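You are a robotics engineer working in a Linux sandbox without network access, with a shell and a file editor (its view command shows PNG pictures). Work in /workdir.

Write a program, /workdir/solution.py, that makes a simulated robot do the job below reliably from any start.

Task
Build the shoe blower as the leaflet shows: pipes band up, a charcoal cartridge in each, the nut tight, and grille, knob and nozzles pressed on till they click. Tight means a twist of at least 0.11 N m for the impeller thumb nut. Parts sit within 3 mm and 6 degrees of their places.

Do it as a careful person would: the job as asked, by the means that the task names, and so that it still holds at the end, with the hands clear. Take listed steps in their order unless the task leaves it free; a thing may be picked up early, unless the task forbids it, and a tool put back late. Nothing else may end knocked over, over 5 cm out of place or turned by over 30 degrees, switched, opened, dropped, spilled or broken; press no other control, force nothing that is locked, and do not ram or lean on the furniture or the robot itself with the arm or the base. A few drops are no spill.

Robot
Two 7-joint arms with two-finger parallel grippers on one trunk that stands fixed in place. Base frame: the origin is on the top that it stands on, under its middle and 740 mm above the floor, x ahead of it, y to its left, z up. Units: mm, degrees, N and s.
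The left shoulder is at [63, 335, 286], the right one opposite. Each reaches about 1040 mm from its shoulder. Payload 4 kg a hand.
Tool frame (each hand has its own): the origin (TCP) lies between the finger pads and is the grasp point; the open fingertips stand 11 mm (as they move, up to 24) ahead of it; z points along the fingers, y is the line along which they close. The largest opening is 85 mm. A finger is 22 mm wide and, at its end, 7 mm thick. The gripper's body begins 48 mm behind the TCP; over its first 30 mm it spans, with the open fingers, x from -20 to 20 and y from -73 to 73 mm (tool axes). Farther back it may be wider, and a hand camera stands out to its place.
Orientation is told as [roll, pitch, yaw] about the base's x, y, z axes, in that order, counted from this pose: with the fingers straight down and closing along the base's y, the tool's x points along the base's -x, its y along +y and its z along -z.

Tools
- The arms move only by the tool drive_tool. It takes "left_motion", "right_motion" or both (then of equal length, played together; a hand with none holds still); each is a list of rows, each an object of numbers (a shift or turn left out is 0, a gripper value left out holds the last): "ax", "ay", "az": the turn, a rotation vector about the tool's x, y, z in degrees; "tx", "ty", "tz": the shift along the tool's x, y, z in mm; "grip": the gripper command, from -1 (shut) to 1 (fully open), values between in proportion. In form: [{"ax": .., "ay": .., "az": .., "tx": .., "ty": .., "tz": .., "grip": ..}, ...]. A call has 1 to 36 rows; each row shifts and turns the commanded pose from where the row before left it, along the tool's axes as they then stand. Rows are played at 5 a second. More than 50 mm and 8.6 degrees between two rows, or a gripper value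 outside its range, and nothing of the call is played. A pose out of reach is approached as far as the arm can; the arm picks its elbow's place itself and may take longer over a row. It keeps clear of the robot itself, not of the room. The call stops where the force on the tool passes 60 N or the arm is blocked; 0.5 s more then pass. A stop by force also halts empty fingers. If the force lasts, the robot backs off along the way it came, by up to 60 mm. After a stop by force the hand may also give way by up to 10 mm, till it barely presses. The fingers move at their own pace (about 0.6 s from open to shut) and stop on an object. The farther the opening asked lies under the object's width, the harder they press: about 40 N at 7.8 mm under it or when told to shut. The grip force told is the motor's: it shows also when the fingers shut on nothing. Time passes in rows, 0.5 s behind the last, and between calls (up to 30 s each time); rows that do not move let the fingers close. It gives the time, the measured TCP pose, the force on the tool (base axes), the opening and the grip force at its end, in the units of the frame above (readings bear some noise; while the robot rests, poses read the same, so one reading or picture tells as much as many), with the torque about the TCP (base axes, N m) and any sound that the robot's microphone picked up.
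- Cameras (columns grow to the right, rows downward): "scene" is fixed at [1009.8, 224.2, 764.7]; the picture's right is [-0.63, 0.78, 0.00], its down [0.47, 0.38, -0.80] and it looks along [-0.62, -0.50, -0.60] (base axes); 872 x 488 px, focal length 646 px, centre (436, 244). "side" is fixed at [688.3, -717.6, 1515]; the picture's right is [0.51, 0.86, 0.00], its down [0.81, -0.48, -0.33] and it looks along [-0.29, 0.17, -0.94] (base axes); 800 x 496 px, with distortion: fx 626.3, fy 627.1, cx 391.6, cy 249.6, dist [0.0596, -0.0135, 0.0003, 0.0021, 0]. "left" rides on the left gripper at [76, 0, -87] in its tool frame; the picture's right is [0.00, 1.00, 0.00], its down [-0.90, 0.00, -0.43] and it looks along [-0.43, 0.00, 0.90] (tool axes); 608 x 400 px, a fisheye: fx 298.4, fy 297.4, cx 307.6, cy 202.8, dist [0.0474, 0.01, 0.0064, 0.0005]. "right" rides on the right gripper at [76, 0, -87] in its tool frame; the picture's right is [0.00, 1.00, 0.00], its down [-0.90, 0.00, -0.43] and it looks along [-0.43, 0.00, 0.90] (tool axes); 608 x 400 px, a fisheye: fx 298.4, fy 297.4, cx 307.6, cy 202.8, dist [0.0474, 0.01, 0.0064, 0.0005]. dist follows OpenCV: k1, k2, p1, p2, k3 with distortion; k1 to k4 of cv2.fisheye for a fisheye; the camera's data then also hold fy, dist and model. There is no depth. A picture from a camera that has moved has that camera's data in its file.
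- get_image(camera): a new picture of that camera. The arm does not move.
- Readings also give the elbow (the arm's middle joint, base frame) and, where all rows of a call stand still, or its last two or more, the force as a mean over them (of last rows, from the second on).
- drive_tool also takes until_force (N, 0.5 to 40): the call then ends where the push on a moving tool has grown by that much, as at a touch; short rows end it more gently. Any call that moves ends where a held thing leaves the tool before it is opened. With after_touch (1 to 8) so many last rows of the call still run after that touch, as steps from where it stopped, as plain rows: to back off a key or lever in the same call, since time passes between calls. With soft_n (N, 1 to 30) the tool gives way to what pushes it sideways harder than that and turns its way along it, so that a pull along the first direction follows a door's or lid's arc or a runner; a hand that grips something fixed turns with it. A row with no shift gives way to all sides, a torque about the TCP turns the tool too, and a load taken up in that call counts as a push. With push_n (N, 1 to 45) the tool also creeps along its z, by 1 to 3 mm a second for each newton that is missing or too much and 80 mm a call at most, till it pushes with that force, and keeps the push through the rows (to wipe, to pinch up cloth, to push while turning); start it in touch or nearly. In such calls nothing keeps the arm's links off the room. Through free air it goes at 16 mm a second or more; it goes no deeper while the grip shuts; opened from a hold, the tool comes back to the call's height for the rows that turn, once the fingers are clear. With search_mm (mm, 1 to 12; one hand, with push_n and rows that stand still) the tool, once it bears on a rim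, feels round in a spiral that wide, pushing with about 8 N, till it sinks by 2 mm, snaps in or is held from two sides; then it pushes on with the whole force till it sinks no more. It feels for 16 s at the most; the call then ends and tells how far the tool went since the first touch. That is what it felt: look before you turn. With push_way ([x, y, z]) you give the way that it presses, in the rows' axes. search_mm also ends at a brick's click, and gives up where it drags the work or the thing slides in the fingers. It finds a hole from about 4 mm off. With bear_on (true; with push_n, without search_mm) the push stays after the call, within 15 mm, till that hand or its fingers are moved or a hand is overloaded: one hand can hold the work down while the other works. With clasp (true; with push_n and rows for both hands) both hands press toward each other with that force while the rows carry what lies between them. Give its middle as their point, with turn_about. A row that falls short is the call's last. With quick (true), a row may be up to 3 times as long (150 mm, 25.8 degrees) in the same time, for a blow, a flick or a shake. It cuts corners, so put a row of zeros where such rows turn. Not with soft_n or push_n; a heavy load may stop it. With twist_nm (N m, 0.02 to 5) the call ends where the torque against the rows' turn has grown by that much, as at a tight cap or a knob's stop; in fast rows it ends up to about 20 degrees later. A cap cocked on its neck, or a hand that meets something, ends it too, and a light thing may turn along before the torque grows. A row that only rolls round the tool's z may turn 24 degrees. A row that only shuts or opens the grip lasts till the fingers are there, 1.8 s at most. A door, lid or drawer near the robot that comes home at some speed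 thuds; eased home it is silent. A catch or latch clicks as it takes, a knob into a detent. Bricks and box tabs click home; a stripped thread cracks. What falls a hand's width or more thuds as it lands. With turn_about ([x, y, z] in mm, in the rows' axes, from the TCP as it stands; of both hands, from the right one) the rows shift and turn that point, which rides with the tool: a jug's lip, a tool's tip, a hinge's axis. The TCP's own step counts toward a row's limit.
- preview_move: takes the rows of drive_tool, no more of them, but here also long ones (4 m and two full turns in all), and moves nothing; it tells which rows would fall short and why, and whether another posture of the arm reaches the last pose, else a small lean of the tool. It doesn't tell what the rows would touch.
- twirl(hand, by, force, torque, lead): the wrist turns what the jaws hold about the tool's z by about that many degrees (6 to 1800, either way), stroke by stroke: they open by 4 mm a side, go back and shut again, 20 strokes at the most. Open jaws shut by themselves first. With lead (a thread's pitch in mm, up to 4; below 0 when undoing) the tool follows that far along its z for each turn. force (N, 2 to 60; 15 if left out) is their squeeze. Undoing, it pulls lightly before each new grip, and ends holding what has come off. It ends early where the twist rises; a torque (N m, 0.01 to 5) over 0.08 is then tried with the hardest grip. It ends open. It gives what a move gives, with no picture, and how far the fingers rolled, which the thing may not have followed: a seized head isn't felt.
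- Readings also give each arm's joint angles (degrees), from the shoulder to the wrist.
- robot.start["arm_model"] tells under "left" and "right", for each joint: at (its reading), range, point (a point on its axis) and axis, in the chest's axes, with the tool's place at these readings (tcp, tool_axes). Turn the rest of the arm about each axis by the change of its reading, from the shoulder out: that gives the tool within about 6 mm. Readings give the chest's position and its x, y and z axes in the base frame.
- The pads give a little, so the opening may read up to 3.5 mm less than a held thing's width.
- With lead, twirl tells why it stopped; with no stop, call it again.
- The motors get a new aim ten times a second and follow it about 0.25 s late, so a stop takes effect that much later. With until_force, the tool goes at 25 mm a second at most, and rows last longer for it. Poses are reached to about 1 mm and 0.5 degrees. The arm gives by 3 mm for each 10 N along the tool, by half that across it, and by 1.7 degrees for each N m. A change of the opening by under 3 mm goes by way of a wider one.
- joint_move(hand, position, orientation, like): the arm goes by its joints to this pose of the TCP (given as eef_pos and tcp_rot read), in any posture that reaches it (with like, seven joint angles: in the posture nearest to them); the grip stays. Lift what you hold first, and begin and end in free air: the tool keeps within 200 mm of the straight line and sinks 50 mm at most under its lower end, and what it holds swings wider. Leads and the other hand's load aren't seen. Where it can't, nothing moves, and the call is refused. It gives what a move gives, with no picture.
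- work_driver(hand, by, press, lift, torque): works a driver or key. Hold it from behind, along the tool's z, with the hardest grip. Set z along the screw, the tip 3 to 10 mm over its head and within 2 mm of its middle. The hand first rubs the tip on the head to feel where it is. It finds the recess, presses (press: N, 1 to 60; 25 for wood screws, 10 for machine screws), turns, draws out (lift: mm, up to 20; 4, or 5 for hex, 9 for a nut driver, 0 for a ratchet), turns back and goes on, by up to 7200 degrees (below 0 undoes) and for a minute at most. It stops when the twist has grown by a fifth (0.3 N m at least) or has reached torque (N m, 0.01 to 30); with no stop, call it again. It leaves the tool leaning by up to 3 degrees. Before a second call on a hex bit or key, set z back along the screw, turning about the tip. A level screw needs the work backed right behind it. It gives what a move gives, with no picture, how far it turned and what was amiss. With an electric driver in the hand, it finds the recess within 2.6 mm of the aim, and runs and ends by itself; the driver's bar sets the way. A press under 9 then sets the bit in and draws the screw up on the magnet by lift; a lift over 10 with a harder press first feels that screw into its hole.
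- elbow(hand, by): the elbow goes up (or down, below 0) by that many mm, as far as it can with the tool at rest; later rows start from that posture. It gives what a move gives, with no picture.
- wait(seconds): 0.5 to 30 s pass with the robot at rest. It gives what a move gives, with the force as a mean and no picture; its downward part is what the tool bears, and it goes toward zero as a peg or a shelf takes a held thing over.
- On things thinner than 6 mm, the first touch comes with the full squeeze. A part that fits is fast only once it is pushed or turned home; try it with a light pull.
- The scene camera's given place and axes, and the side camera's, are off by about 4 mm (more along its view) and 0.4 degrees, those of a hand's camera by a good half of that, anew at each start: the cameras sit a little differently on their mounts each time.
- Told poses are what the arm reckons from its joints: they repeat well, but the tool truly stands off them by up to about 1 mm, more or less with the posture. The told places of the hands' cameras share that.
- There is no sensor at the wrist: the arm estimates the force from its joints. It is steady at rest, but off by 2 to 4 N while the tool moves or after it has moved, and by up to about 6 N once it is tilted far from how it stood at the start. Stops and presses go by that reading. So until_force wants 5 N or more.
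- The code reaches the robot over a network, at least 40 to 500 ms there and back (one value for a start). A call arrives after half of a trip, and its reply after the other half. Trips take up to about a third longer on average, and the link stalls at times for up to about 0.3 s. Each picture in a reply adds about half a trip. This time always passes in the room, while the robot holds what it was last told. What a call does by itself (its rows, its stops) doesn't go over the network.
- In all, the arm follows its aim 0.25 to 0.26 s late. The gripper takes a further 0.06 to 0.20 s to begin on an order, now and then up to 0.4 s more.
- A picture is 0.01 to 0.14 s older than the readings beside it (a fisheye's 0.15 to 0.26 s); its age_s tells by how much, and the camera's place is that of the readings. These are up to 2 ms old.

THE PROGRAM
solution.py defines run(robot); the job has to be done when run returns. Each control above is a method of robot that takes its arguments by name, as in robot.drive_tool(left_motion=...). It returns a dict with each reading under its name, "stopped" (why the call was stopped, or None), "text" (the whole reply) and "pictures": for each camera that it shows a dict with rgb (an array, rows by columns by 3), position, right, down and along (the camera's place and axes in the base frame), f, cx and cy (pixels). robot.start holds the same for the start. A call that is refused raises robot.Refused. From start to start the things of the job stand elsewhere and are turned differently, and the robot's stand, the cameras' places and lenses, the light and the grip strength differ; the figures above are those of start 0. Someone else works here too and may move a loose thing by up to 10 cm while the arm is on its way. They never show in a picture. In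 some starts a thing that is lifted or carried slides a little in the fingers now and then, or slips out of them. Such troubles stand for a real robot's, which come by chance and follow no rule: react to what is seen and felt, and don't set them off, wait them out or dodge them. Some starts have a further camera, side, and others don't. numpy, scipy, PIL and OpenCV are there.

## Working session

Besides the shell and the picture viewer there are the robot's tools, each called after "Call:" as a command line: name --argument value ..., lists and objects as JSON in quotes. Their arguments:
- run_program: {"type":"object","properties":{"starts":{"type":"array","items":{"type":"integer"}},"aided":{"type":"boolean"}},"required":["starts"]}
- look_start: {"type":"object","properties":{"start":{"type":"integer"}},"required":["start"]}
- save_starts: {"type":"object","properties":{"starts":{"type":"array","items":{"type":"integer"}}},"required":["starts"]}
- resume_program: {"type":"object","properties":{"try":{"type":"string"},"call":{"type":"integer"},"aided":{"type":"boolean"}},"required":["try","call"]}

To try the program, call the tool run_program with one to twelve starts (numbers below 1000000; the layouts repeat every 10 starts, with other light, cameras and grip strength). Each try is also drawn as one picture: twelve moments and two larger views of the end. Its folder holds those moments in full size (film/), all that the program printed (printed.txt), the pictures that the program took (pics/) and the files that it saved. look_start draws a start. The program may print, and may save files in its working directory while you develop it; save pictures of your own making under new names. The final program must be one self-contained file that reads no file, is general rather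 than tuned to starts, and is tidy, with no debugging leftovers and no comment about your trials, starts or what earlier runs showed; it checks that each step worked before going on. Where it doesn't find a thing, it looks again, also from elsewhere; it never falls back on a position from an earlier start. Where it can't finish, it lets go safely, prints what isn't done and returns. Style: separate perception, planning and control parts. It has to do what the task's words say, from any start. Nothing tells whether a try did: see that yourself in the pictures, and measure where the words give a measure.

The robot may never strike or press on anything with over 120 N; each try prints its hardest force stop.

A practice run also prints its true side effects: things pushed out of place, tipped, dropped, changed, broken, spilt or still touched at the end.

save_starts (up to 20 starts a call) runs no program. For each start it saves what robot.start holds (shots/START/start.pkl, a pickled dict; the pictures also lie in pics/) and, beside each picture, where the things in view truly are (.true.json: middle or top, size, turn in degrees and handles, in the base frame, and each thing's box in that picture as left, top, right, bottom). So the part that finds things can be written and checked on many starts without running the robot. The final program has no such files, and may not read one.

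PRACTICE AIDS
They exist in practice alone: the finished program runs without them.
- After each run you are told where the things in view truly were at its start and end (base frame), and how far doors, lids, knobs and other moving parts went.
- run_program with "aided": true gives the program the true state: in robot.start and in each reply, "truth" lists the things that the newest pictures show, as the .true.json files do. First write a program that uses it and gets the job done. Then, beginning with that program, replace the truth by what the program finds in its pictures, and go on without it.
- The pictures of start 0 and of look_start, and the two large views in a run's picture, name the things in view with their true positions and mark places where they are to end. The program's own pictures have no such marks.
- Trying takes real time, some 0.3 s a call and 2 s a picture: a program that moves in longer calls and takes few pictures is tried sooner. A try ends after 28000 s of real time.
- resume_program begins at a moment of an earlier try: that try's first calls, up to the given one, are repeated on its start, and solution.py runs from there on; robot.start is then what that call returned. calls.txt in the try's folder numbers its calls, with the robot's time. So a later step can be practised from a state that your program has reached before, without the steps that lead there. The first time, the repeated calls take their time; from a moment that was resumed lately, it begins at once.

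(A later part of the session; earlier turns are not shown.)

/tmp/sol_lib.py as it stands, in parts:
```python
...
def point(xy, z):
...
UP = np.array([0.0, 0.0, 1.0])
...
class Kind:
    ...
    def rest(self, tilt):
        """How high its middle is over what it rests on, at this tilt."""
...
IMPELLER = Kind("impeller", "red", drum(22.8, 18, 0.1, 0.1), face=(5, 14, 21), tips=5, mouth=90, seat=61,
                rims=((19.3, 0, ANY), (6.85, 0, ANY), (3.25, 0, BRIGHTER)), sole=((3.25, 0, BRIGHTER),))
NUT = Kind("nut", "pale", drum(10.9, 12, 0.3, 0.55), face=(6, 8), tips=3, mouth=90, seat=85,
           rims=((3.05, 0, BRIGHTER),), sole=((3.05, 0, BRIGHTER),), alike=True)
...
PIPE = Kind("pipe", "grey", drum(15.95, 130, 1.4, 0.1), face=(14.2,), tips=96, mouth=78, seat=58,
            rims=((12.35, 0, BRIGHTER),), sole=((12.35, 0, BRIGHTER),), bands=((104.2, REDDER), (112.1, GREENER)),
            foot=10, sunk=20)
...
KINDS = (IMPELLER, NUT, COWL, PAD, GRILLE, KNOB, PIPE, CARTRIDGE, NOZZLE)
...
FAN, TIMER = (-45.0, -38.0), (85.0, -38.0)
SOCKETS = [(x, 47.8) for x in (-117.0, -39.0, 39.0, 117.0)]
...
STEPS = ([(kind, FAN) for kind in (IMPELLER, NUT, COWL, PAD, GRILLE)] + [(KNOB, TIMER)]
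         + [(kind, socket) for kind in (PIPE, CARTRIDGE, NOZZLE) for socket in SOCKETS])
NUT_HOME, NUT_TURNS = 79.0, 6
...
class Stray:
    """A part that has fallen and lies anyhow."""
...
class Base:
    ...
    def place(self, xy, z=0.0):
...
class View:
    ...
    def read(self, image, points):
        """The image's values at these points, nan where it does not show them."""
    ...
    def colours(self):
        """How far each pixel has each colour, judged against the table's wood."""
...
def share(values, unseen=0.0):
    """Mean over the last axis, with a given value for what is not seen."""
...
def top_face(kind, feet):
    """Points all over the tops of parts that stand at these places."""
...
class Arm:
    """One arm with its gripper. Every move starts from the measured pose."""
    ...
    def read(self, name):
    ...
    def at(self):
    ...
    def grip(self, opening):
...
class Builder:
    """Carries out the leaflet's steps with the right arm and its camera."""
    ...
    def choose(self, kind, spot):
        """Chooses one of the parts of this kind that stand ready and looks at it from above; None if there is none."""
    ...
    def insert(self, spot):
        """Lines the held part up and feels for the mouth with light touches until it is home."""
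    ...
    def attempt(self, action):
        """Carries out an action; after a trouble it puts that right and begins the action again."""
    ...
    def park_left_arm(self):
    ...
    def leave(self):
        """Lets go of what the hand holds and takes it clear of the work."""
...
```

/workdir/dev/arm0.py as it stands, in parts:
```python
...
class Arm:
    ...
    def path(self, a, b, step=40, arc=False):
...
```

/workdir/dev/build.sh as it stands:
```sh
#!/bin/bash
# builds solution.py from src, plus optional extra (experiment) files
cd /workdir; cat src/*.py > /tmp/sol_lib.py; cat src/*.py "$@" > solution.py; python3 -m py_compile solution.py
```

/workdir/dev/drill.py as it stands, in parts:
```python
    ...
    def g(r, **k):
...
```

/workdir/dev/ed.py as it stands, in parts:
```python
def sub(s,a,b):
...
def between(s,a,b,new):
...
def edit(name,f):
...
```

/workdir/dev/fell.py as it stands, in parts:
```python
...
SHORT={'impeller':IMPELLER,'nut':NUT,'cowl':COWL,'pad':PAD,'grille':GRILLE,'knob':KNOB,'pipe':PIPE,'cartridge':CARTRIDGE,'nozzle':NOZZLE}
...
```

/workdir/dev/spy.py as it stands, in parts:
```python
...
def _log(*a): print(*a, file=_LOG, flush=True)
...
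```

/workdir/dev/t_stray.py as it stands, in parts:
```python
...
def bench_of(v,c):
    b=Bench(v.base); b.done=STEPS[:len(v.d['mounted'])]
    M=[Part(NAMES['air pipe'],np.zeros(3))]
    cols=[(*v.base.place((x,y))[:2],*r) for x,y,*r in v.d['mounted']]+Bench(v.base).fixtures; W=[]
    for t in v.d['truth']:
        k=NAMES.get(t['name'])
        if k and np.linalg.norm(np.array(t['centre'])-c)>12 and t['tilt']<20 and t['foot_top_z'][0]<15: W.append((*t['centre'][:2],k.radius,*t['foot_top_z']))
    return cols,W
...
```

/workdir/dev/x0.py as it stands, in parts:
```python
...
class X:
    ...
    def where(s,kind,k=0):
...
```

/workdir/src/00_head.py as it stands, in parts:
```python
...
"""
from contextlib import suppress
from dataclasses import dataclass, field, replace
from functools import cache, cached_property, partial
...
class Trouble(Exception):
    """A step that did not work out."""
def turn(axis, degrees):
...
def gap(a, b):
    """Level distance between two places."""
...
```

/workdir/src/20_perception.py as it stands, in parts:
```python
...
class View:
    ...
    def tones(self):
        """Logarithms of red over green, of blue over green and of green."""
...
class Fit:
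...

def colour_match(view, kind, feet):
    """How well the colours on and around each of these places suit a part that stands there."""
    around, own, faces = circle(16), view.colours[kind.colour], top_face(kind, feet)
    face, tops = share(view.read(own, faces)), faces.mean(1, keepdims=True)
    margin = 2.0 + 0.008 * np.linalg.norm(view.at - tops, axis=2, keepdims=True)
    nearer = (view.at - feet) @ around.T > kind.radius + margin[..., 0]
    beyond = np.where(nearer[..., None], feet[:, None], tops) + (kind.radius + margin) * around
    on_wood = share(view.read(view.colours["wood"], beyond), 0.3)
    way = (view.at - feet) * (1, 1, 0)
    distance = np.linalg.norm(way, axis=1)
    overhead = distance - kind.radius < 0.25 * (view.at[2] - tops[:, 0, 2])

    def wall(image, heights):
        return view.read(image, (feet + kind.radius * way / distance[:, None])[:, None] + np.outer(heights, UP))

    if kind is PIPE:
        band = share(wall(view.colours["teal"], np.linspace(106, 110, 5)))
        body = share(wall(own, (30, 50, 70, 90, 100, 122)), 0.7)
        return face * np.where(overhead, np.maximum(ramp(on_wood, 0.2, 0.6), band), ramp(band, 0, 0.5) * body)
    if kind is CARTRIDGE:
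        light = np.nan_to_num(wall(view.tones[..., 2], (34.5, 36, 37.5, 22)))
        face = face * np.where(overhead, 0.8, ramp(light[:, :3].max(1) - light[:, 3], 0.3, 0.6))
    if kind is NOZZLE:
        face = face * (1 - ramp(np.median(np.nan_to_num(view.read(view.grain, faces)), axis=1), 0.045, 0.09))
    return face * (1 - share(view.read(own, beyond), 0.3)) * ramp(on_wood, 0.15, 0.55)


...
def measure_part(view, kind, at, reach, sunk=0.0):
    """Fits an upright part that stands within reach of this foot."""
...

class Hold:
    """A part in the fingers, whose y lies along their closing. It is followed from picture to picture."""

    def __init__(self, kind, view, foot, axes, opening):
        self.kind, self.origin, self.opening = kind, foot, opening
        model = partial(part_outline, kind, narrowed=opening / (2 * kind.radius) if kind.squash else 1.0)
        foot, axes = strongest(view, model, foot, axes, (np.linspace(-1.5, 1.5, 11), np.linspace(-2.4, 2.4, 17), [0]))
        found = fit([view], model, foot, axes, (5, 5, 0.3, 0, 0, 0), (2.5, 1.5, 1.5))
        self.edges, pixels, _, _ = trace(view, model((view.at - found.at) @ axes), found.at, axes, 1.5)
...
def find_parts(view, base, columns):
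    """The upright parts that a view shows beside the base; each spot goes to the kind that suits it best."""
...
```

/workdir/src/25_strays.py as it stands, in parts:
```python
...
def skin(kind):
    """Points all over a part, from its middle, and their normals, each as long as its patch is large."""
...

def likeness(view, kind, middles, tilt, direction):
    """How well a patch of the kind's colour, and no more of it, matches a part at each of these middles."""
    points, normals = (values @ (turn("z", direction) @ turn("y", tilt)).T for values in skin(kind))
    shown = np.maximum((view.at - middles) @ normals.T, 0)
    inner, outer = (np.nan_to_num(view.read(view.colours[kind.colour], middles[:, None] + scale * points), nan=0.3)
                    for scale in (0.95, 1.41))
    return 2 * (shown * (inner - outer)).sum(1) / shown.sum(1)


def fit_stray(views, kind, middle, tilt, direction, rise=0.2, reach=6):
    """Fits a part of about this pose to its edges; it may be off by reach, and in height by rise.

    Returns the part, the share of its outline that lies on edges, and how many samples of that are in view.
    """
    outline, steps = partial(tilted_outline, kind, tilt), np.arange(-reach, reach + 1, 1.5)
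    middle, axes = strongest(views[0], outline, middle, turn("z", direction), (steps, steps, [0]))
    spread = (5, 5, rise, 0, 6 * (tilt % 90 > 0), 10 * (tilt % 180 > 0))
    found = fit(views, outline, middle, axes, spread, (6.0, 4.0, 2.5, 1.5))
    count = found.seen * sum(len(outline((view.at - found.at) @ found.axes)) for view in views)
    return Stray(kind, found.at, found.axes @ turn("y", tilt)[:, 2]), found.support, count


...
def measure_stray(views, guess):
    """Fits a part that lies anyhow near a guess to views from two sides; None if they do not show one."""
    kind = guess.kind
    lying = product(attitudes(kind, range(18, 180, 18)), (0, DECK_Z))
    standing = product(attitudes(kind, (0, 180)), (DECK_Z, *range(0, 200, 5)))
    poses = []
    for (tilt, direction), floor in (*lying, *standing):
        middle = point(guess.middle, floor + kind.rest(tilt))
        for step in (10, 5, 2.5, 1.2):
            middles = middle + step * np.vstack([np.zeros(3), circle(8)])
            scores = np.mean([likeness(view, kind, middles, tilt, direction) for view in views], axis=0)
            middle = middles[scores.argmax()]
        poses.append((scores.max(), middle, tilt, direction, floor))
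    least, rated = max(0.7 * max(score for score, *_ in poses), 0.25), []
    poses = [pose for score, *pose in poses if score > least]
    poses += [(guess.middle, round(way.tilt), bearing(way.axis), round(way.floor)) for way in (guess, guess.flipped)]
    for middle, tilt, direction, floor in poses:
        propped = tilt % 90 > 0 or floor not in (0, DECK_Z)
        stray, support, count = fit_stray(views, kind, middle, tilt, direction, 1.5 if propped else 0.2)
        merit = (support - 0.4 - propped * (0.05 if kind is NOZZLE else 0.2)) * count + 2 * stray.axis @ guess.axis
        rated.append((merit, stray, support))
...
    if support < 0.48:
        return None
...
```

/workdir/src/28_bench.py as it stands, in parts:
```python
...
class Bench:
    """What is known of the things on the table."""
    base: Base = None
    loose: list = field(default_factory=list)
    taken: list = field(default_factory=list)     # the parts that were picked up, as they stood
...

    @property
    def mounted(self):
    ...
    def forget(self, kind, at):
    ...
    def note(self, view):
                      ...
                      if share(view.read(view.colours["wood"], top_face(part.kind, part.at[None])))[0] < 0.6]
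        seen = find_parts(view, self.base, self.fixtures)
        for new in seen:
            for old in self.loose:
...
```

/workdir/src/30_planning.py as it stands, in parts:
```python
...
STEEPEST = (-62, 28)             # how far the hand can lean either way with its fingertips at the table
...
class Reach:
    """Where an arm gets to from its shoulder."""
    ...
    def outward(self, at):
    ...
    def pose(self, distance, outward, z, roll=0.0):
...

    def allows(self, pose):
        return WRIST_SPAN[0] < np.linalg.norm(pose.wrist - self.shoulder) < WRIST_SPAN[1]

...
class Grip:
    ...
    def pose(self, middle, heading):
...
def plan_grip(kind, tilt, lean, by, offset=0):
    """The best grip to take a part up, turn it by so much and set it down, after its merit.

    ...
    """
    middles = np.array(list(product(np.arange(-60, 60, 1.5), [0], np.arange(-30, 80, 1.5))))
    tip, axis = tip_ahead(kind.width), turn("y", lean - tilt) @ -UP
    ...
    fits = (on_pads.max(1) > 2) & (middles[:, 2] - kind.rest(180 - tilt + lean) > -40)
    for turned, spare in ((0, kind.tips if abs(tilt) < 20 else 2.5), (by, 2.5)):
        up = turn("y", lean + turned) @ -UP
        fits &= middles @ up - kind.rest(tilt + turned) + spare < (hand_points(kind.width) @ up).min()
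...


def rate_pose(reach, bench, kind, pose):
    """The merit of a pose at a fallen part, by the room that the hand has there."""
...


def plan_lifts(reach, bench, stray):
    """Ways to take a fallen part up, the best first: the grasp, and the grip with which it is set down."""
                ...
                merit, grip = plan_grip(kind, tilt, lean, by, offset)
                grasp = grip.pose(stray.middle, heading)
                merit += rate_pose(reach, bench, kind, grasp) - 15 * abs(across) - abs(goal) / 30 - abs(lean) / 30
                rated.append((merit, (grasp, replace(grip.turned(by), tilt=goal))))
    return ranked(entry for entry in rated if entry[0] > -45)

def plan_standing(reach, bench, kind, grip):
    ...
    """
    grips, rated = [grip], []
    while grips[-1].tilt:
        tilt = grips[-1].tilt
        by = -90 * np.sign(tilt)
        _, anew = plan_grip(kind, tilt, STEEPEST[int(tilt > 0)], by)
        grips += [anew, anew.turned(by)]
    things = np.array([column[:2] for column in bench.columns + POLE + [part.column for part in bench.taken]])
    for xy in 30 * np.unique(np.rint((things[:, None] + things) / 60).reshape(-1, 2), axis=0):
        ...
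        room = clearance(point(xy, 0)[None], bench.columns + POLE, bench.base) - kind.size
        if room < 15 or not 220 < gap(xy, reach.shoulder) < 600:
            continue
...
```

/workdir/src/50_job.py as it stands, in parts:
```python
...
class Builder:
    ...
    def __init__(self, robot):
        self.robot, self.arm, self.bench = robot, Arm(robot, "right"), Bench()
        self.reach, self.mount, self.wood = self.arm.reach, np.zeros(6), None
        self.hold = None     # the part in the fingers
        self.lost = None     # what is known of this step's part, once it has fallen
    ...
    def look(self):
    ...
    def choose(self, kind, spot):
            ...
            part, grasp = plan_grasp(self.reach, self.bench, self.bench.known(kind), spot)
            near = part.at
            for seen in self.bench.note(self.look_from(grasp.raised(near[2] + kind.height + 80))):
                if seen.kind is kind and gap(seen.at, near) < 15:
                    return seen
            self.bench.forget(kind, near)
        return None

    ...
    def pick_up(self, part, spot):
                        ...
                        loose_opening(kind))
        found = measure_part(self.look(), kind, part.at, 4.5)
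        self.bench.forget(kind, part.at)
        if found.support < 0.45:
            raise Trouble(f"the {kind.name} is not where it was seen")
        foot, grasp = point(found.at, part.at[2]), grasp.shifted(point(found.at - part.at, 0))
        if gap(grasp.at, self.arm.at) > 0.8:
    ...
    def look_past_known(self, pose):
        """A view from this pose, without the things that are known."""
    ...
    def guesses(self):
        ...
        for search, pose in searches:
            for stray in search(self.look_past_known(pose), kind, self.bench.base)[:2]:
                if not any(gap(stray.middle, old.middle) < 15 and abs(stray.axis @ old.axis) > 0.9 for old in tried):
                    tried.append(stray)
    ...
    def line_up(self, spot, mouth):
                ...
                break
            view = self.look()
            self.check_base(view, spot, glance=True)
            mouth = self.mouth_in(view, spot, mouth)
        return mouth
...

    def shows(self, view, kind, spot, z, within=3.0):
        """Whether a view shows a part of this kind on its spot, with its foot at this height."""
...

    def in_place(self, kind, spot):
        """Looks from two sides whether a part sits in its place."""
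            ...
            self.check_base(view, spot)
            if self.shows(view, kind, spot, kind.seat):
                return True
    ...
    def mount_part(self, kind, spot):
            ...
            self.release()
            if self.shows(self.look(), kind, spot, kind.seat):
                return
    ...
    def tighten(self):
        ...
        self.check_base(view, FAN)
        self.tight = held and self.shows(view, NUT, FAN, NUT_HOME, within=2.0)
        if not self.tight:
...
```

```bash
cd /workdir; export OMP_NUM_THREADS=1 OPENBLAS_NUM_THREADS=1; cat > /tmp/a.py <<'E'
import sys,re; sys.path.insert(0,'/workdir/dev')
from fell import *
from collections import defaultdict
from multiprocessing import Pool
def one(d):
    run=d.split('/')[-1]; L=open(d+'/log.txt').read().split('\n'); out=[]; kind=None; pic=0
    for i,l in enumerate(L):
        if l.startswith('  pic'): pic=int(l.split()[1])
        if l.startswith('MOUNT_PART'): kind=SHORT[l.split(' (')[0].split()[-1]]; spot=eval('('+l.split(' (')[1])
        if l.startswith(('RELEASE','IN_PLACE')) or l.startswith('PICK_UP pipe'):
            for m in L[i+1:i+9]:
                if m.startswith('  pic'):
                    n=int(m.split()[1]); v=pk(run,n)
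                    if l.startswith('PICK_UP'):
                        p=[x for x in L[i+1:i+12] if x.startswith('      part pipe')]
                        if not p: break
                        foot=np.array(re.search(r'\[(.*?)\]',p[0])[1].split(),float); way=point(v.at-foot,0); way/=np.linalg.norm(way)
                        out.append(('band',share(v.read(v.colours['teal'],foot+PIPE.radius*way+np.outer(np.linspace(106,110,5),UP))),run,n))
                    else: out.append((l[:3]+' '+kind.name,share(v.read(v.colours[kind.colour],top_face(kind,v.base.place(spot,kind.seat)[None])))[0],run,n))
                    break
    return out
if __name__=='__main__':
    R=defaultdict(list)
    with Pool(2) as p:
        for o in p.map(one,sorted(glob.glob('/workdir/runs/018_*')+glob.glob('/workdir/runs/02[45]_*')),1):
            for k,s,r,n in o: R[k].append((round(float(s),2),r[1:3]+'/'+r[9:],n))
    for k in sorted(R): v=sorted(R[k]); print(k,len(v),v[:5],'med',v[len(v)//2][0])
E
python /tmp/a.py
```

```text
IN_ cartridge 4 [(0.71, '25/72', 208), (0.78, '25/77', 211), (0.79, '25/71', 164), (0.85, '25/78', 189)] med 0.79
IN_ cowl 2 [(0.15, '25/72', 43), (0.16, '25/76', 40)] med 0.16
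IN_ filter pad 4 [(0.0, '25/70', 41), (0.0, '25/71', 51), (0.0, '25/76', 62), (0.45, '25/72', 64)] med 0.0
IN_ impeller 3 [(0.0, '25/72', 13), (0.0, '25/78', 13), (0.0, '25/79', 17)] med 0.0
IN_ nut 2 [(0.06, '25/75', 25), (1.0, '18/19', 39)] med 1.0
IN_ pipe 9 [(0.36, '25/77', 130), (0.38, '25/74', 99), (0.44, '25/76', 107), (0.44, '25/77', 110), (0.44, '25/79', 25)] med 0.44
REL cartridge 119 [(0.64, '25/72', 207), (0.92, '25/78', 174), (0.94, '24/109', 148), (0.95, '18/17', 129), (0.95, '18/33', 125)] med 1.0
REL cowl 29 [(0.76, '18/40', 36), (0.82, '18/66', 37), (0.82, '24/100', 36), (0.82, '24/105', 36), (0.83, '25/70', 36)] med 0.88
REL filter pad 26 [(0.99, '18/43', 49), (0.99, '24/102', 46), (1.0, '18/17', 47), (1.0, '18/33', 43), (1.0, '18/40', 45)] med 1.0
REL grille 29 [(1.0, '18/17', 56), (1.0, '18/33', 51), (1.0, '18/40', 53), (1.0, '18/43', 57), (1.0, '18/47', 59)] med 1.0
REL impeller 33 [(0.83, '18/19', 17), (0.83, '18/33', 16), (0.83, '18/43', 17), (0.83, '18/61', 18), (0.83, '24/101', 18)] med 0.87
REL knob 31 [(0.91, '18/61', 62), (0.97, '18/64', 66), (0.98, '18/40', 62), (0.98, '25/78', 98), (0.99, '24/100', 64)] med 1.0
REL nozzle 115 [(0.84, '25/74', 228), (0.85, '18/47', 189), (0.85, '24/107', 188), (0.85, '24/110', 182), (0.86, '18/33', 170)] med 0.9
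REL nut 31 [(0.82, '18/19', 38), (0.86, '24/106', 26), (0.95, '18/64', 27), (0.98, '18/8', 25), (0.98, '25/70', 25)] med 1.0
REL pipe 123 [(1.0, '18/17', 75), (1.0, '18/17', 85), (1.0, '18/17', 94), (1.0, '18/17', 103), (1.0, '18/33', 72)] med 1.0
band 105 [(0.0, '25/72', 142), (1.0, '24/100', 66), (1.0, '24/100', 74), (1.0, '24/100', 82), (1.0, '24/100', 92)] med 1.0
```

```bash
cd /workdir; export OMP_NUM_THREADS=1 OPENBLAS_NUM_THREADS=1; cat > /tmp/e.py <<'E'
import sys; sys.path.insert(0,'/workdir/dev')
from ed import *
def f(s):
    s=sub(s,'''def colour_match(view, kind, feet):''','''def near_wall(view, kind, feet, heights):
    """Points at these heights on the side that parts at these places turn to the camera."""
    way = (view.at - feet) * (1, 1, 0)
    return (feet + kind.radius * way / np.linalg.norm(way, axis=1, keepdims=True))[:, None] + np.outer(heights, UP)


def band_shows(view, feet):
    """How clearly pipes at these places have their band at the upper end."""
    return share(view.read(view.colours["teal"], near_wall(view, PIPE, feet, np.linspace(106, 110, 5))))


def colour_match(view, kind, feet):''')
    s=between(s,'''    way = (view.at - feet) * (1, 1, 0)
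    distance =''','''        return face * np.where(overhead, np.maximum''','''    overhead = np.linalg.norm((view.at - feet)[:, :2], axis=1) - kind.radius < 0.25 * (view.at[2] - tops[:, 0, 2])
    if kind is PIPE:
        band = band_shows(view, feet)
        body = share(view.read(own, near_wall(view, kind, feet, (30, 50, 70, 90, 100, 122))), 0.7)
''')
    s=sub(s,"np.nan_to_num(wall(view.tones[..., 2], (34.5, 36, 37.5, 22)))","np.nan_to_num(view.read(view.tones[..., 2], near_wall(view, kind, feet, (34.5, 36, 37.5, 22))))")
    s=sub(s,'''class Hold:''','''def shows_part(view, kind, foot, within):
    """Whether a view shows a mounted part with its foot here, both by its edges and by its colour."""
    found = measure_part(view, kind, foot, 4.5, kind.sunk)
    coloured = share(view.read(view.colours[kind.colour], top_face(kind, foot[None])))[0]
    return found.support > 0.45 and coloured > 0.5 and gap(found.at, foot) < within


class Hold:''')
    return s
edit('20_perception.py',f)
def f(s):
    s=between(s,'def likeness(','def fit_stray(','''def coverage(view, kind, middles, tilt, direction, scale, unseen):
    """How much of a part at each of these middles, scaled about it, has the kind's colour."""
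    points, normals = (values @ (turn("z", direction) @ turn("y", tilt)).T for values in skin(kind))
    shown = np.maximum((view.at - middles) @ normals.T, 0)
    coloured = np.nan_to_num(view.read(view.colours[kind.colour], middles[:, None] + scale * points), nan=unseen)
    return (shown * coloured).sum(1) / shown.sum(1)


def likeness(*pose):
    """How well a patch of the kind's colour, and no more of it, matches a part at each of the middles."""
    return 2 * (coverage(*pose, scale=0.95, unseen=0.2) - coverage(*pose, scale=1.41, unseen=0.3))


''')
    s=sub(s,'''        rated.append((merit, stray, support))
    _, stray, support = max(rated, key=itemgetter(0))
    if support < 0.48:
        return None
    return stray.flipped if kind.alike and stray.axis @ guess.axis < 0 else stray
''','''        if max(coverage(view, kind, stray.middle[None], tilt, direction, 0.9, 0) for view in views) > 0.4:
            rated.append((merit, stray, support))
    _, stray, support = max(rated, key=itemgetter(0), default=(0, None, 0))
    if support < 0.48:
        return None
    ends_alike = kind.alike or (kind is PIPE and abs(stray.axis[2]) > 0.95)
    return stray.flipped if ends_alike and stray.axis @ guess.axis < 0 else stray
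''')
    return s
edit('25_strays.py',f)
def f(s):
    s=sub(s,'''    base: Base = None
''','''    within_reach: Callable                        # tells whether a place can hold a part of the kit
    base: Base = None
''')
    s=sub(s,"        seen = find_parts(view, self.base, self.fixtures)\n","        seen = [part for part in find_parts(view, self.base, self.fixtures) if self.within_reach(part.at)]\n")
    return s
edit('28_bench.py',f)
edit('00_head.py',lambda s:sub(s,"from contextlib import suppress\n","from collections.abc import Callable\nfrom contextlib import suppress\n"))
def f(s):
    s=sub(s,'''    def allows(self, pose):''','''    def serves(self, at):
        """Whether the hand can work at this place on the table, clear of the trunk and the other arm."""
        return 90 < gap(at, self.shoulder) < 740 and -130 < self.outward(at) < 94

    def allows(self, pose):''')
    s=sub(s,"np.arange(-60, 60, 1.5), [0], np.arange(-30, 80, 1.5)","np.arange(-60.0, 60), [0], np.arange(-30.0, 80)")
    s=sub(s,'''    for turned, spare in ((0, kind.tips if abs(tilt) < 20 else 2.5), (by, 2.5)):
''','''    least = min(2.5, kind.size / 12)
    for turned, spare in ((0, kind.tips if abs(tilt) < 20 else least), (by, least)):
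''')
    s=sub(s,'''def rate_pose(''','''def plan_turns(kind, grip):
    """The grips in which a part is set down, and then taken and set down again for each quarter turn it needs."""
    grips = [grip]
    while grips[-1].tilt:
        tilt = grips[-1].tilt
        by = -90 * np.sign(tilt)
        merit, anew = plan_grip(kind, tilt, STEEPEST[int(tilt > 0)], by)
        if merit == -np.inf:
            break
        grips += [anew, anew.turned(by)]
    return grips


def rate_pose(''')
    s=sub(s,'''    grips, rated = [grip], []
    while grips[-1].tilt:
        tilt = grips[-1].tilt
        by = -90 * np.sign(tilt)
        _, anew = plan_grip(kind, tilt, STEEPEST[int(tilt > 0)], by)
        grips += [anew, anew.turned(by)]
''','''    grips, rated = plan_turns(kind, grip), []
''')
    s=sub(s,'''                grasp = grip.pose(stray.middle, heading)
                merit += rate_pose(reach, bench, kind, grasp) - 15 * abs(across) - abs(goal) / 30 - abs(lean) / 30
                rated.append((merit, (grasp, replace(grip.turned(by), tilt=goal))))
''','''                grasp, grip = grip.pose(stray.middle, heading), replace(grip.turned(by), tilt=goal)
                merit -= 15 * abs(across) + (abs(goal) + abs(lean) + 3 * abs(plan_turns(kind, grip)[-1].tilt)) / 30
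                rated.append((merit + rate_pose(reach, bench, kind, grasp), (grasp, grip)))
''')
    s=sub(s,"not 220 < gap(xy, reach.shoulder) < 600","not 220 < gap(xy, reach.shoulder) < 540")
    return s
edit('30_planning.py',f)
def f(s):
    s=sub(s,'''        self.robot, self.arm, self.bench = robot, Arm(robot, "right"), Bench()
        self.reach, self.mount, self.wood = self.arm.reach, np.zeros(6), None
''','''        self.robot, self.arm = robot, Arm(robot, "right")
        self.reach, self.bench = self.arm.reach, Bench(self.arm.reach.serves)
        self.mount, self.wood = np.zeros(6), None
''')
    s=sub(s,'''            near = part.at
            for seen in''','''            near = part.at
            self.bench.forget(kind, near)
            for seen in''')
    s=sub(s,'''                    return seen
            self.bench.forget(kind, near)
''','''                    return seen
''')
    s=sub(s,'''        found = measure_part(self.look(), kind, part.at, 4.5)
''','''        view = self.look()
        found = measure_part(view, kind, part.at, 4.5)
''')
    s=sub(s,'''        foot, grasp = point(found.at, part.at[2]), grasp''','''        if kind is PIPE and band_shows(view, found.at[None])[0] < 0.3:
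            self.lost = Stray(kind, found.at + kind.height / 2 * UP, -UP)
            raise Trouble("the pipe stands band down")
        foot, grasp = point(found.at, part.at[2]), grasp''')
    s=sub(s,'''            for stray in search(self.look_past_known(pose), kind, self.bench.base)[:2]:
''','''            strays = search(self.look_past_known(pose), kind, self.bench.base)
            for stray in [stray for stray in strays if self.reach.serves(stray.middle)][:2]:
''')
    s=between(s,'    def shows(self, view','    def in_place(','')
    s=sub(s,"self.shows(view, kind, spot, kind.seat)","shows_part(view, kind, self.bench.base.place(spot, kind.seat), 3)")
    s=sub(s,"self.shows(self.look(), kind, spot, kind.seat)","shows_part(self.look(), kind, self.bench.base.place(spot, kind.seat), 3)")
    s=sub(s,"self.shows(view, NUT, FAN, NUT_HOME, within=2.0)","shows_part(view, NUT, self.bench.base.place(FAN, NUT_HOME), 2)")
    return s
edit('50_job.py',f)
E
python /tmp/e.py; dev/build.sh dev/spy.py; sed -i 's/Bench(v.base)/Bench(None,v.base)/g' dev/t_stray.py
cat > /tmp/a.py <<'E'
import sys,re; sys.path.insert(0,'/workdir/dev')
from fell import *
for k in KINDS:
    print(k.name,[(t,'%.1f'%plan_grip(k,t,STEEPEST[int(t>0)],-90*np.sign(t))[0]) for t in (180,90,-90,-180)])
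reach=Reach(np.array([63,-335,286.])); b=Bench(reach.serves,Base(np.array([250,-335,0.]),90))
for ax in ((0,0,-1.),(1.,0,0),(0,1.,0)):
    t0=time.time(); st=Stray(NUT,np.array([450,-540,NUT.rest(180 if ax[2] else 90)]),np.array(ax)); W=plan_lifts(reach,b,st)
    print(ax,len(W),'%.1fs'%(time.time()-t0),[(round(g.lean),round(gr.lean),gr.tilt,len(plan_turns(NUT,gr)),gr.inside[[0,2]]) for g,gr in W[:3]])
# colour of the nut after tightening
S=[]
for d in sorted(glob.glob('/workdir/runs/018_*')+glob.glob('/workdir/runs/02[45]_*')):
    L=open(d+'/log.txt').read().split('\n')
    I=[i for i,l in enumerate(L) if 'TWIST 0.22' in l]
    if I:
        n=int([m for m in L[I[-1]:] if m.startswith('  pic')][0].split()[1]); v=pk(d.split('/')[-1],n)
        S.append(round(float(share(v.read(v.colours['pale'],top_face(NUT,v.base.place(FAN,NUT_HOME)[None])))[0]),2))
print(sorted(S))
E
python /tmp/a.py; time python dev/t_stray.py 2>&1 | tail -30
```

```text
impeller [(180, '5.0'), (90, '5.1'), (-90, '5.0'), (-180, '5.1')]
nut [(180, '0.0'), (90, '0.5'), (-90, '0.0'), (-180, '0.5')]
cowl [(180, '8.0'), (90, '8.0'), (-90, '8.0'), (-180, '8.0')]
filter pad [(180, '2.9'), (90, '2.9'), (-90, '2.9'), (-180, '2.9')]
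grille [(180, '2.7'), (90, '2.7'), (-90, '2.7'), (-180, '2.7')]
knob [(180, '4.3'), (90, '5.4'), (-90, '4.3'), (-180, '5.4')]
pipe [(180, '7.2'), (90, '7.9'), (-90, '7.2'), (-180, '7.9')]
cartridge [(180, '7.2'), (90, '7.4'), (-90, '7.2'), (-180, '7.4')]
nozzle [(180, '8.0'), (90, '8.0'), (-90, '8.0'), (-180, '8.0')]
(0, 0, -1.0) 467 0.4s [(-2, -2, -180, 5, array([ 0., 20.])), (-2, -2, 180, 5, array([ 0., 20.])), (-2, -2, -180, 5, array([ 0., 20.]))]
(1.0, 0, 0) 12 0.1s [(-2, -2, 90, 3, array([ 0., 15.])), (13, 13, 90, 3, array([ 0., 17.])), (28, 28, 90, 3, array([ 3., 17.]))]
(0, 1.0, 0) 46 0.1s [(-2, -2, -90, 3, array([ 0., 15.])), (13, 13, -90, 3, array([ 0., 17.])), (-17, -17, -90, 3, array([ 0., 17.]))]
[1.0, 1.0, 1.0, 1.0, 1.0, 1.0, 1.0, 1.0, 1.0, 1.0, 1.0, 1.0, 1.0, 1.0, 1.0, 1.0, 1.0, 1.0, 1.0, 1.0, 1.0, 1.0, 1.0, 1.0, 1.0, 1.0, 1.0, 1.0, 1.0]
22/20: 34 nut   t180 z64  2s vis1 rank[]/0 |  1.4s tilt   0 floor  60.3 err [ 1. -0.  2.]
20/23: 35 filte t0   z53  0s vis1 rank[]/0 |  2.3s tilt   0 floor  46.1 err [-1.  0.  0.]
20/27: 38 filte t171 z69  0s vis1 rank[0]/1 |  3.1s tilt   0 floor  58.0 err [-0. -1. -4.]  <<<<
20/27: 45 grill t152 z78  1s vis1 rank[]/3 |  3.0s tilt 152 floor  57.7 err [ 1. -0. -1.]
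20/23: 64 pipe  t0   z145 9s vis1 rank[]/1 |  4.6s tilt   0 floor  79.5 err [-1.  0. -0.]
22/23:135 pipe  t0   z123 8s vis1 rank[]/3 |  4.3s tilt   0 floor  57.7 err [-1. -0. -0.]
20/27:114 cartr t0   z78  1s vis1 rank[]/4 |  2.8s tilt  19 floor  57.8 err [4. 1. 2.]  <<<<
20/34: 87 cartr t90  z12  1s vis1 rank[0]/2 |  2.5s tilt  90 floor  -0.0 err [ 2. -5. -0.]  <<<<
22/20:177 cartr t90  z70  1s vis1 rank[0]/1 |  2.4s None
20/27:140 nozzl t180 z22  1s vis1 rank[4]/5 |  3.1s tilt 180 floor  -0.1 err [0. 1. 1.]
64 cases 10 bad
real	2m38.311s
user	4m59.933s
sys	0m10.035s
```

```bash
cd /workdir; cat > dev/flip.py <<'E'

# ---- development: the nut and a pipe are turned upside down first, then have to be mounted
def _fbuild(s):
    s.park_left_arm(); s.attempt(s.calibrate); s.attempt(partial(s.survey, KINDS))
    STEPS[:] = [(IMPELLER, FAN), (NUT, FAN), (PIPE, SOCKETS[1])] + [st for st in STEPS[2:] if st != (PIPE, SOCKETS[1])]
    for kind, spot in STEPS[:3]:
        if kind is not IMPELLER:
            p = s.choose(kind, spot); s.bench.forget(kind, p.at); s.bench.taken.append(p)
            s.lost = Stray(kind, p.at + kind.height / 2 * UP, -UP)
        try: s.attempt(partial(s.mount_part, kind, spot))
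        except Trouble: _log('FAILED', kind.name); s.leave(); s.bench.done.append((kind, spot))
        s.lost = None
Builder.build = _fbuild
E
dev/build.sh dev/spy.py dev/flip.py
```

```text
(no output)
```

Call:
run_program --starts '[80,81,83,87,89]' --aided true

```text
start 80: the program ran to its end; ended at 583 s after 303 calls; force stops 0; side effects: none; picture: runs/026_start80/film.png
truly, at the start (base frame, mm): blower base middle [235.0, -328.0, 45.0], turned 81.0 degrees; fan impeller middle [375.0, -553.0, 9.0], turned 103.0 degrees; fan cowl middle [293.0, -548.0, 23.0], turned 105.0 degrees; filter pad middle [233.0, -662.0, 7.0], turned 87.0 degrees; air pipe middle [194.0, -91.0, 75.0], turned 118.0 degrees; charcoal cartridge middle [379.0, -132.0, 20.0], turned 97.0 degrees; air pipe middle [164.0, -34.0, 75.0], turned 118.0 degrees; charcoal cartridge middle [379.0, -36.0, 20.0], turned 117.0 degrees; air pipe middle [133.0, 23.0, 75.0], turned 118.0 degrees; charcoal cartridge middle [394.0, 40.0, 20.0], turned 100.0 degrees; air pipe middle [102.0, 80.0, 75.0], turned 118.0 degrees; charcoal cartridge middle [437.0, 47.0, 20.0], turned 83.0 degrees; impeller thumb nut middle [442.0, -547.0, 6.0], turned 109.0 degrees; intake grille middle [182.0, -566.0, 7.0], turned 89.0 degrees; timer knob middle [141.0, -649.0, 9.0], turned 97.0 degrees; air nozzle middle [272.0, -119.0, 22.0], turned 77.0 degrees
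truly, at the end (base frame, mm): blower base middle [235.0, -328.0, 45.0], turned 81.0 degrees; fan impeller middle [266.0, -378.0, 70.0], turned 124.0 degrees; fan cowl middle [293.0, -548.0, 23.0], turned 105.0 degrees; filter pad middle [233.0, -662.0, 7.0], turned 87.0 degrees; air pipe middle [194.0, -91.0, 75.0], turned 118.0 degrees; charcoal cartridge middle [379.0, -132.0, 20.0], turned 97.0 degrees; air pipe middle [164.0, -34.0, 75.0], turned 118.0 degrees; charcoal cartridge middle [379.0, -36.0, 20.0], turned 117.0 degrees; air pipe middle [133.0, 23.0, 75.0], turned 118.0 degrees; charcoal cartridge middle [394.0, 40.0, 20.0], turned 100.0 degrees; air pipe middle [183.0, -359.0, 123.0], turned 51.0 degrees; charcoal cartridge middle [437.0, 47.0, 20.0], turned 83.0 degrees; impeller thumb nut middle [266.0, -379.0, 91.0], turned 60.0 degrees; intake grille middle [182.0, -566.0, 7.0], turned 89.0 degrees; timer knob middle [141.0, -649.0, 9.0], turned 97.0 degrees; air nozzle middle [272.0, -119.0, 22.0], turned 77.0 degrees

start 81: the program ran to its end; ended at 404 s after 198 calls; force stops 0; side effects: none; picture: runs/026_start81/film.png
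truly, at the start (base frame, mm): blower base middle [337.0, -346.0, 45.0], turned 72.0 degrees; fan impeller middle [426.0, -564.0, 9.0], turned 75.0 degrees; fan cowl middle [331.0, -578.0, 23.0], turned 78.0 degrees; filter pad middle [455.0, -668.0, 7.0], turned 117.0 degrees; air pipe middle [158.0, -243.0, 75.0], turned 102.0 degrees; charcoal cartridge middle [494.0, -120.0, 20.0], turned 83.0 degrees; air pipe middle [145.0, -179.0, 75.0], turned 102.0 degrees; charcoal cartridge middle [462.0, -64.0, 20.0], turned 56.0 degrees; air pipe middle [131.0, -116.0, 75.0], turned 102.0 degrees; charcoal cartridge middle [415.0, -94.0, 20.0], turned 102.0 degrees; air pipe middle [117.0, -52.0, 75.0], turned 102.0 degrees; charcoal cartridge middle [429.0, 23.0, 20.0], turned 84.0 degrees; impeller thumb nut middle [394.0, -668.0, 6.0], turned 84.0 degrees; intake grille middle [247.0, -565.0, 7.0], turned 90.0 degrees; timer knob middle [181.0, -556.0, 9.0], turned 88.0 degrees; air nozzle middle [231.0, -76.0, 22.0], turned 87.0 degrees
truly, at the end (base frame, mm): blower base middle [418.0, -288.0, 45.0], turned 69.0 degrees; fan impeller middle [438.0, -344.0, 70.0], turned 105.0 degrees; fan cowl middle [331.0, -578.0, 23.0], turned 78.0 degrees; filter pad middle [455.0, -668.0, 7.0], turned 117.0 degrees; air pipe middle [158.0, -243.0, 75.0], turned 102.0 degrees; charcoal cartridge middle [494.0, -120.0, 20.0], turned 83.0 degrees; air pipe middle [145.0, -179.0, 75.0], turned 102.0 degrees; charcoal cartridge middle [462.0, -64.0, 20.0], turned 56.0 degrees; air pipe middle [131.0, -116.0, 75.0], turned 102.0 degrees; charcoal cartridge middle [415.0, -94.0, 20.0], turned 102.0 degrees; air pipe middle [117.0, -52.0, 75.0], turned 102.0 degrees; charcoal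 cartridge middle [429.0, 23.0, 20.0], turned 84.0 degrees; impeller thumb nut middle [438.0, -344.0, 91.0], turned 156.0 degrees; intake grille middle [247.0, -565.0, 7.0], turned 90.0 degrees; timer knob middle [181.0, -556.0, 9.0], turned 88.0 degrees; air nozzle middle [231.0, -76.0, 22.0], turned 87.0 degrees

start 83: the program ran to its end; ended at 615 s after 313 calls; force stops 0; side effects: none; picture: runs/026_start83/film.png
truly, at the start (base frame, mm): blower base middle [296.0, -327.0, 45.0], turned 92.0 degrees; fan impeller middle [467.0, -505.0, 9.0], turned 107.0 degrees; fan cowl middle [356.0, -563.0, 23.0], turned 105.0 degrees; filter pad middle [369.0, -685.0, 7.0], turned 68.0 degrees; air pipe middle [176.0, -114.0, 75.0], turned 112.0 degrees; charcoal cartridge middle [357.0, -58.0, 20.0], turned 87.0 degrees; air pipe middle [151.0, -54.0, 75.0], turned 112.0 degrees; charcoal cartridge middle [498.0, -95.0, 20.0], turned 87.0 degrees; air pipe middle [126.0, 6.0, 75.0], turned 112.0 degrees; charcoal cartridge middle [350.0, -111.0, 20.0], turned 66.0 degrees; air pipe middle [102.0, 66.0, 75.0], turned 112.0 degrees; charcoal cartridge middle [400.0, 91.0, 20.0], turned 118.0 degrees; impeller thumb nut middle [450.0, -592.0, 6.0], turned 80.0 degrees; intake grille middle [238.0, -597.0, 7.0], turned 87.0 degrees; timer knob middle [174.0, -619.0, 9.0], turned 86.0 degrees; air nozzle middle [444.0, -190.0, 22.0], turned 57.0 degrees
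truly, at the end (base frame, mm): blower base middle [296.0, -327.0, 45.0], turned 92.0 degrees; fan impeller middle [336.0, -370.0, 70.0], turned 123.0 degrees; fan cowl middle [356.0, -563.0, 23.0], turned 105.0 degrees; filter pad middle [369.0, -685.0, 7.0], turned 68.0 degrees; air pipe middle [177.0, -114.0, 75.0], turned 113.0 degrees; charcoal cartridge middle [357.0, -58.0, 20.0], turned 87.0 degrees; air pipe middle [154.0, -54.0, 75.0], turned 113.0 degrees; charcoal cartridge middle [498.0, -95.0, 20.0], turned 87.0 degrees; air pipe middle [127.0, 6.0, 75.0], turned 113.0 degrees; charcoal cartridge middle [350.0, -111.0, 20.0], turned 66.0 degrees; air pipe middle [102.0, 66.0, 75.0], turned 113.0 degrees; charcoal cartridge middle [400.0, 91.0, 20.0], turned 118.0 degrees; impeller thumb nut middle [336.0, -371.0, 91.0], turned 106.0 degrees; intake grille middle [238.0, -597.0, 7.0], turned 87.0 degrees; timer knob middle [174.0, -619.0, 9.0], turned 86.0 degrees; air nozzle middle [444.0, -190.0, 22.0], turned 57.0 degrees

start 87: the program ran to its end; ended at 141 s after 63 calls; force stops 0; side effects: none; picture: runs/026_start87/film.png
truly, at the start (base frame, mm): blower base middle [443.0, -175.0, 45.0], turned 132.0 degrees; fan impeller middle [680.0, -240.0, 9.0], turned 120.0 degrees; fan cowl middle [599.0, -315.0, 23.0], turned 126.0 degrees; filter pad middle [523.0, -409.0, 7.0], turned 128.0 degrees; air pipe middle [242.0, -166.0, 75.0], turned 143.0 degrees; charcoal cartridge middle [318.0, -28.0, 20.0], turned 150.0 degrees; air pipe middle [190.0, -127.0, 75.0], turned 143.0 degrees; charcoal cartridge middle [326.0, 49.0, 20.0], turned 110.0 degrees; air pipe middle [139.0, -88.0, 75.0], turned 143.0 degrees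; charcoal cartridge middle [276.0, 140.0, 20.0], turned 114.0 degrees; air pipe middle [87.0, -49.0, 75.0], turned 143.0 degrees; charcoal cartridge middle [131.0, 107.0, 20.0], turned 111.0 degrees; impeller thumb nut middle [697.0, -314.0, 6.0], turned 112.0 degrees; intake grille middle [413.0, -368.0, 7.0], turned 119.0 degrees; timer knob middle [447.0, -447.0, 9.0], turned 150.0 degrees; air nozzle middle [249.0, -59.0, 22.0], turned 122.0 degrees
truly, at the end (base frame, mm): blower base middle [443.0, -175.0, 45.0], turned 132.0 degrees; fan impeller middle [502.0, -181.0, 70.0], turned 130.0 degrees; fan cowl middle [599.0, -315.0, 23.0], turned 126.0 degrees; filter pad middle [523.0, -409.0, 7.0], turned 128.0 degrees; air pipe middle [242.0, -166.0, 75.0], turned 143.0 degrees; charcoal cartridge middle [318.0, -28.0, 20.0], turned 150.0 degrees; air pipe middle [190.0, -127.0, 75.0], turned 143.0 degrees; charcoal cartridge middle [326.0, 49.0, 20.0], turned 110.0 degrees; air pipe middle [139.0, -88.0, 75.0], turned 143.0 degrees; charcoal cartridge middle [276.0, 140.0, 20.0], turned 114.0 degrees; air pipe middle [87.0, -49.0, 75.0], turned 143.0 degrees; charcoal cartridge middle [131.0, 107.0, 20.0], turned 111.0 degrees; impeller thumb nut middle [697.0, -314.0, 6.0], turned 112.0 degrees; intake grille middle [413.0, -368.0, 7.0], turned 119.0 degrees; timer knob middle [447.0, -447.0, 9.0], turned 150.0 degrees; air nozzle middle [249.0, -59.0, 22.0], turned 122.0 degrees

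start 89: the program ran to its end; ended at 357 s after 203 calls; force stops 0; side effects: none; picture: runs/026_start89/film.png
truly, at the start (base frame, mm): blower base middle [279.0, -354.0, 45.0], turned 84.0 degrees; fan impeller middle [465.0, -438.0, 9.0], turned 97.0 degrees; fan cowl middle [342.0, -565.0, 23.0], turned 90.0 degrees; filter pad middle [278.0, -669.0, 7.0], turned 90.0 degrees; air pipe middle [104.0, -197.0, 75.0], turned 83.0 degrees; charcoal cartridge middle [324.0, -117.0, 20.0], turned 116.0 degrees; air pipe middle [112.0, -133.0, 75.0], turned 83.0 degrees; charcoal cartridge middle [441.0, -57.0, 20.0], turned 51.0 degrees; air pipe middle [120.0, -68.0, 75.0], turned 83.0 degrees; charcoal cartridge middle [480.0, 18.0, 20.0], turned 59.0 degrees; air pipe middle [127.0, -4.0, 75.0], turned 83.0 degrees; charcoal cartridge middle [349.0, 23.0, 20.0], turned 100.0 degrees; impeller thumb nut middle [494.0, -606.0, 6.0], turned 94.0 degrees; intake grille middle [253.0, -579.0, 7.0], turned 92.0 degrees; timer knob middle [209.0, -648.0, 9.0], turned 65.0 degrees; air nozzle middle [431.0, -216.0, 22.0], turned 66.0 degrees
truly, at the end (base frame, mm): blower base middle [279.0, -354.0, 45.0], turned 84.0 degrees; fan impeller middle [313.0, -403.0, 70.0], turned 96.0 degrees; fan cowl middle [342.0, -565.0, 23.0], turned 90.0 degrees; filter pad middle [278.0, -669.0, 7.0], turned 90.0 degrees; air pipe middle [104.0, -197.0, 75.0], turned 83.0 degrees; charcoal cartridge middle [324.0, -117.0, 20.0], turned 116.0 degrees; air pipe middle [228.0, -387.0, 123.0], turned 96.0 degrees; charcoal cartridge middle [441.0, -57.0, 20.0], turned 51.0 degrees; air pipe middle [120.0, -68.0, 75.0], turned 83.0 degrees; charcoal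 cartridge middle [480.0, 18.0, 20.0], turned 59.0 degrees; air pipe middle [127.0, -4.0, 75.0], turned 83.0 degrees; charcoal cartridge middle [349.0, 23.0, 20.0], turned 100.0 degrees; impeller thumb nut middle [313.0, -403.0, 91.0], turned 108.0 degrees; intake grille middle [253.0, -579.0, 7.0], turned 92.0 degrees; timer knob middle [209.0, -648.0, 9.0], turned 65.0 degrees; air nozzle middle [431.0, -216.0, 22.0], turned 66.0 degrees
```

```bash
cd /workdir; ls; ls runs 2>/dev/null | tail -20; cat dev/build.sh; wc -l src/*.py
```

```text
__pycache__
bak
dev
pics
runs
shots
solution.py
src
start0
024_start107
024_start108
024_start109
024_start110
024_start111
025_start70
025_start71
025_start72
025_start73
025_start74
025_start75
025_start76
025_start77
025_start78
025_start79
026_start80
026_start81
026_start83
026_start87
026_start89
#!/bin/bash
# builds solution.py from src, plus optional extra (experiment) files
cd /workdir; cat src/*.py > /tmp/sol_lib.py; cat src/*.py "$@" > solution.py; python3 -m py_compile solution.py
   58 src/00_head.py
  169 src/10_kit.py
  516 src/20_perception.py
  118 src/25_strays.py
   84 src/28_bench.py
  295 src/30_planning.py
  136 src/40_control.py
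  486 src/50_job.py
 1862 total
```

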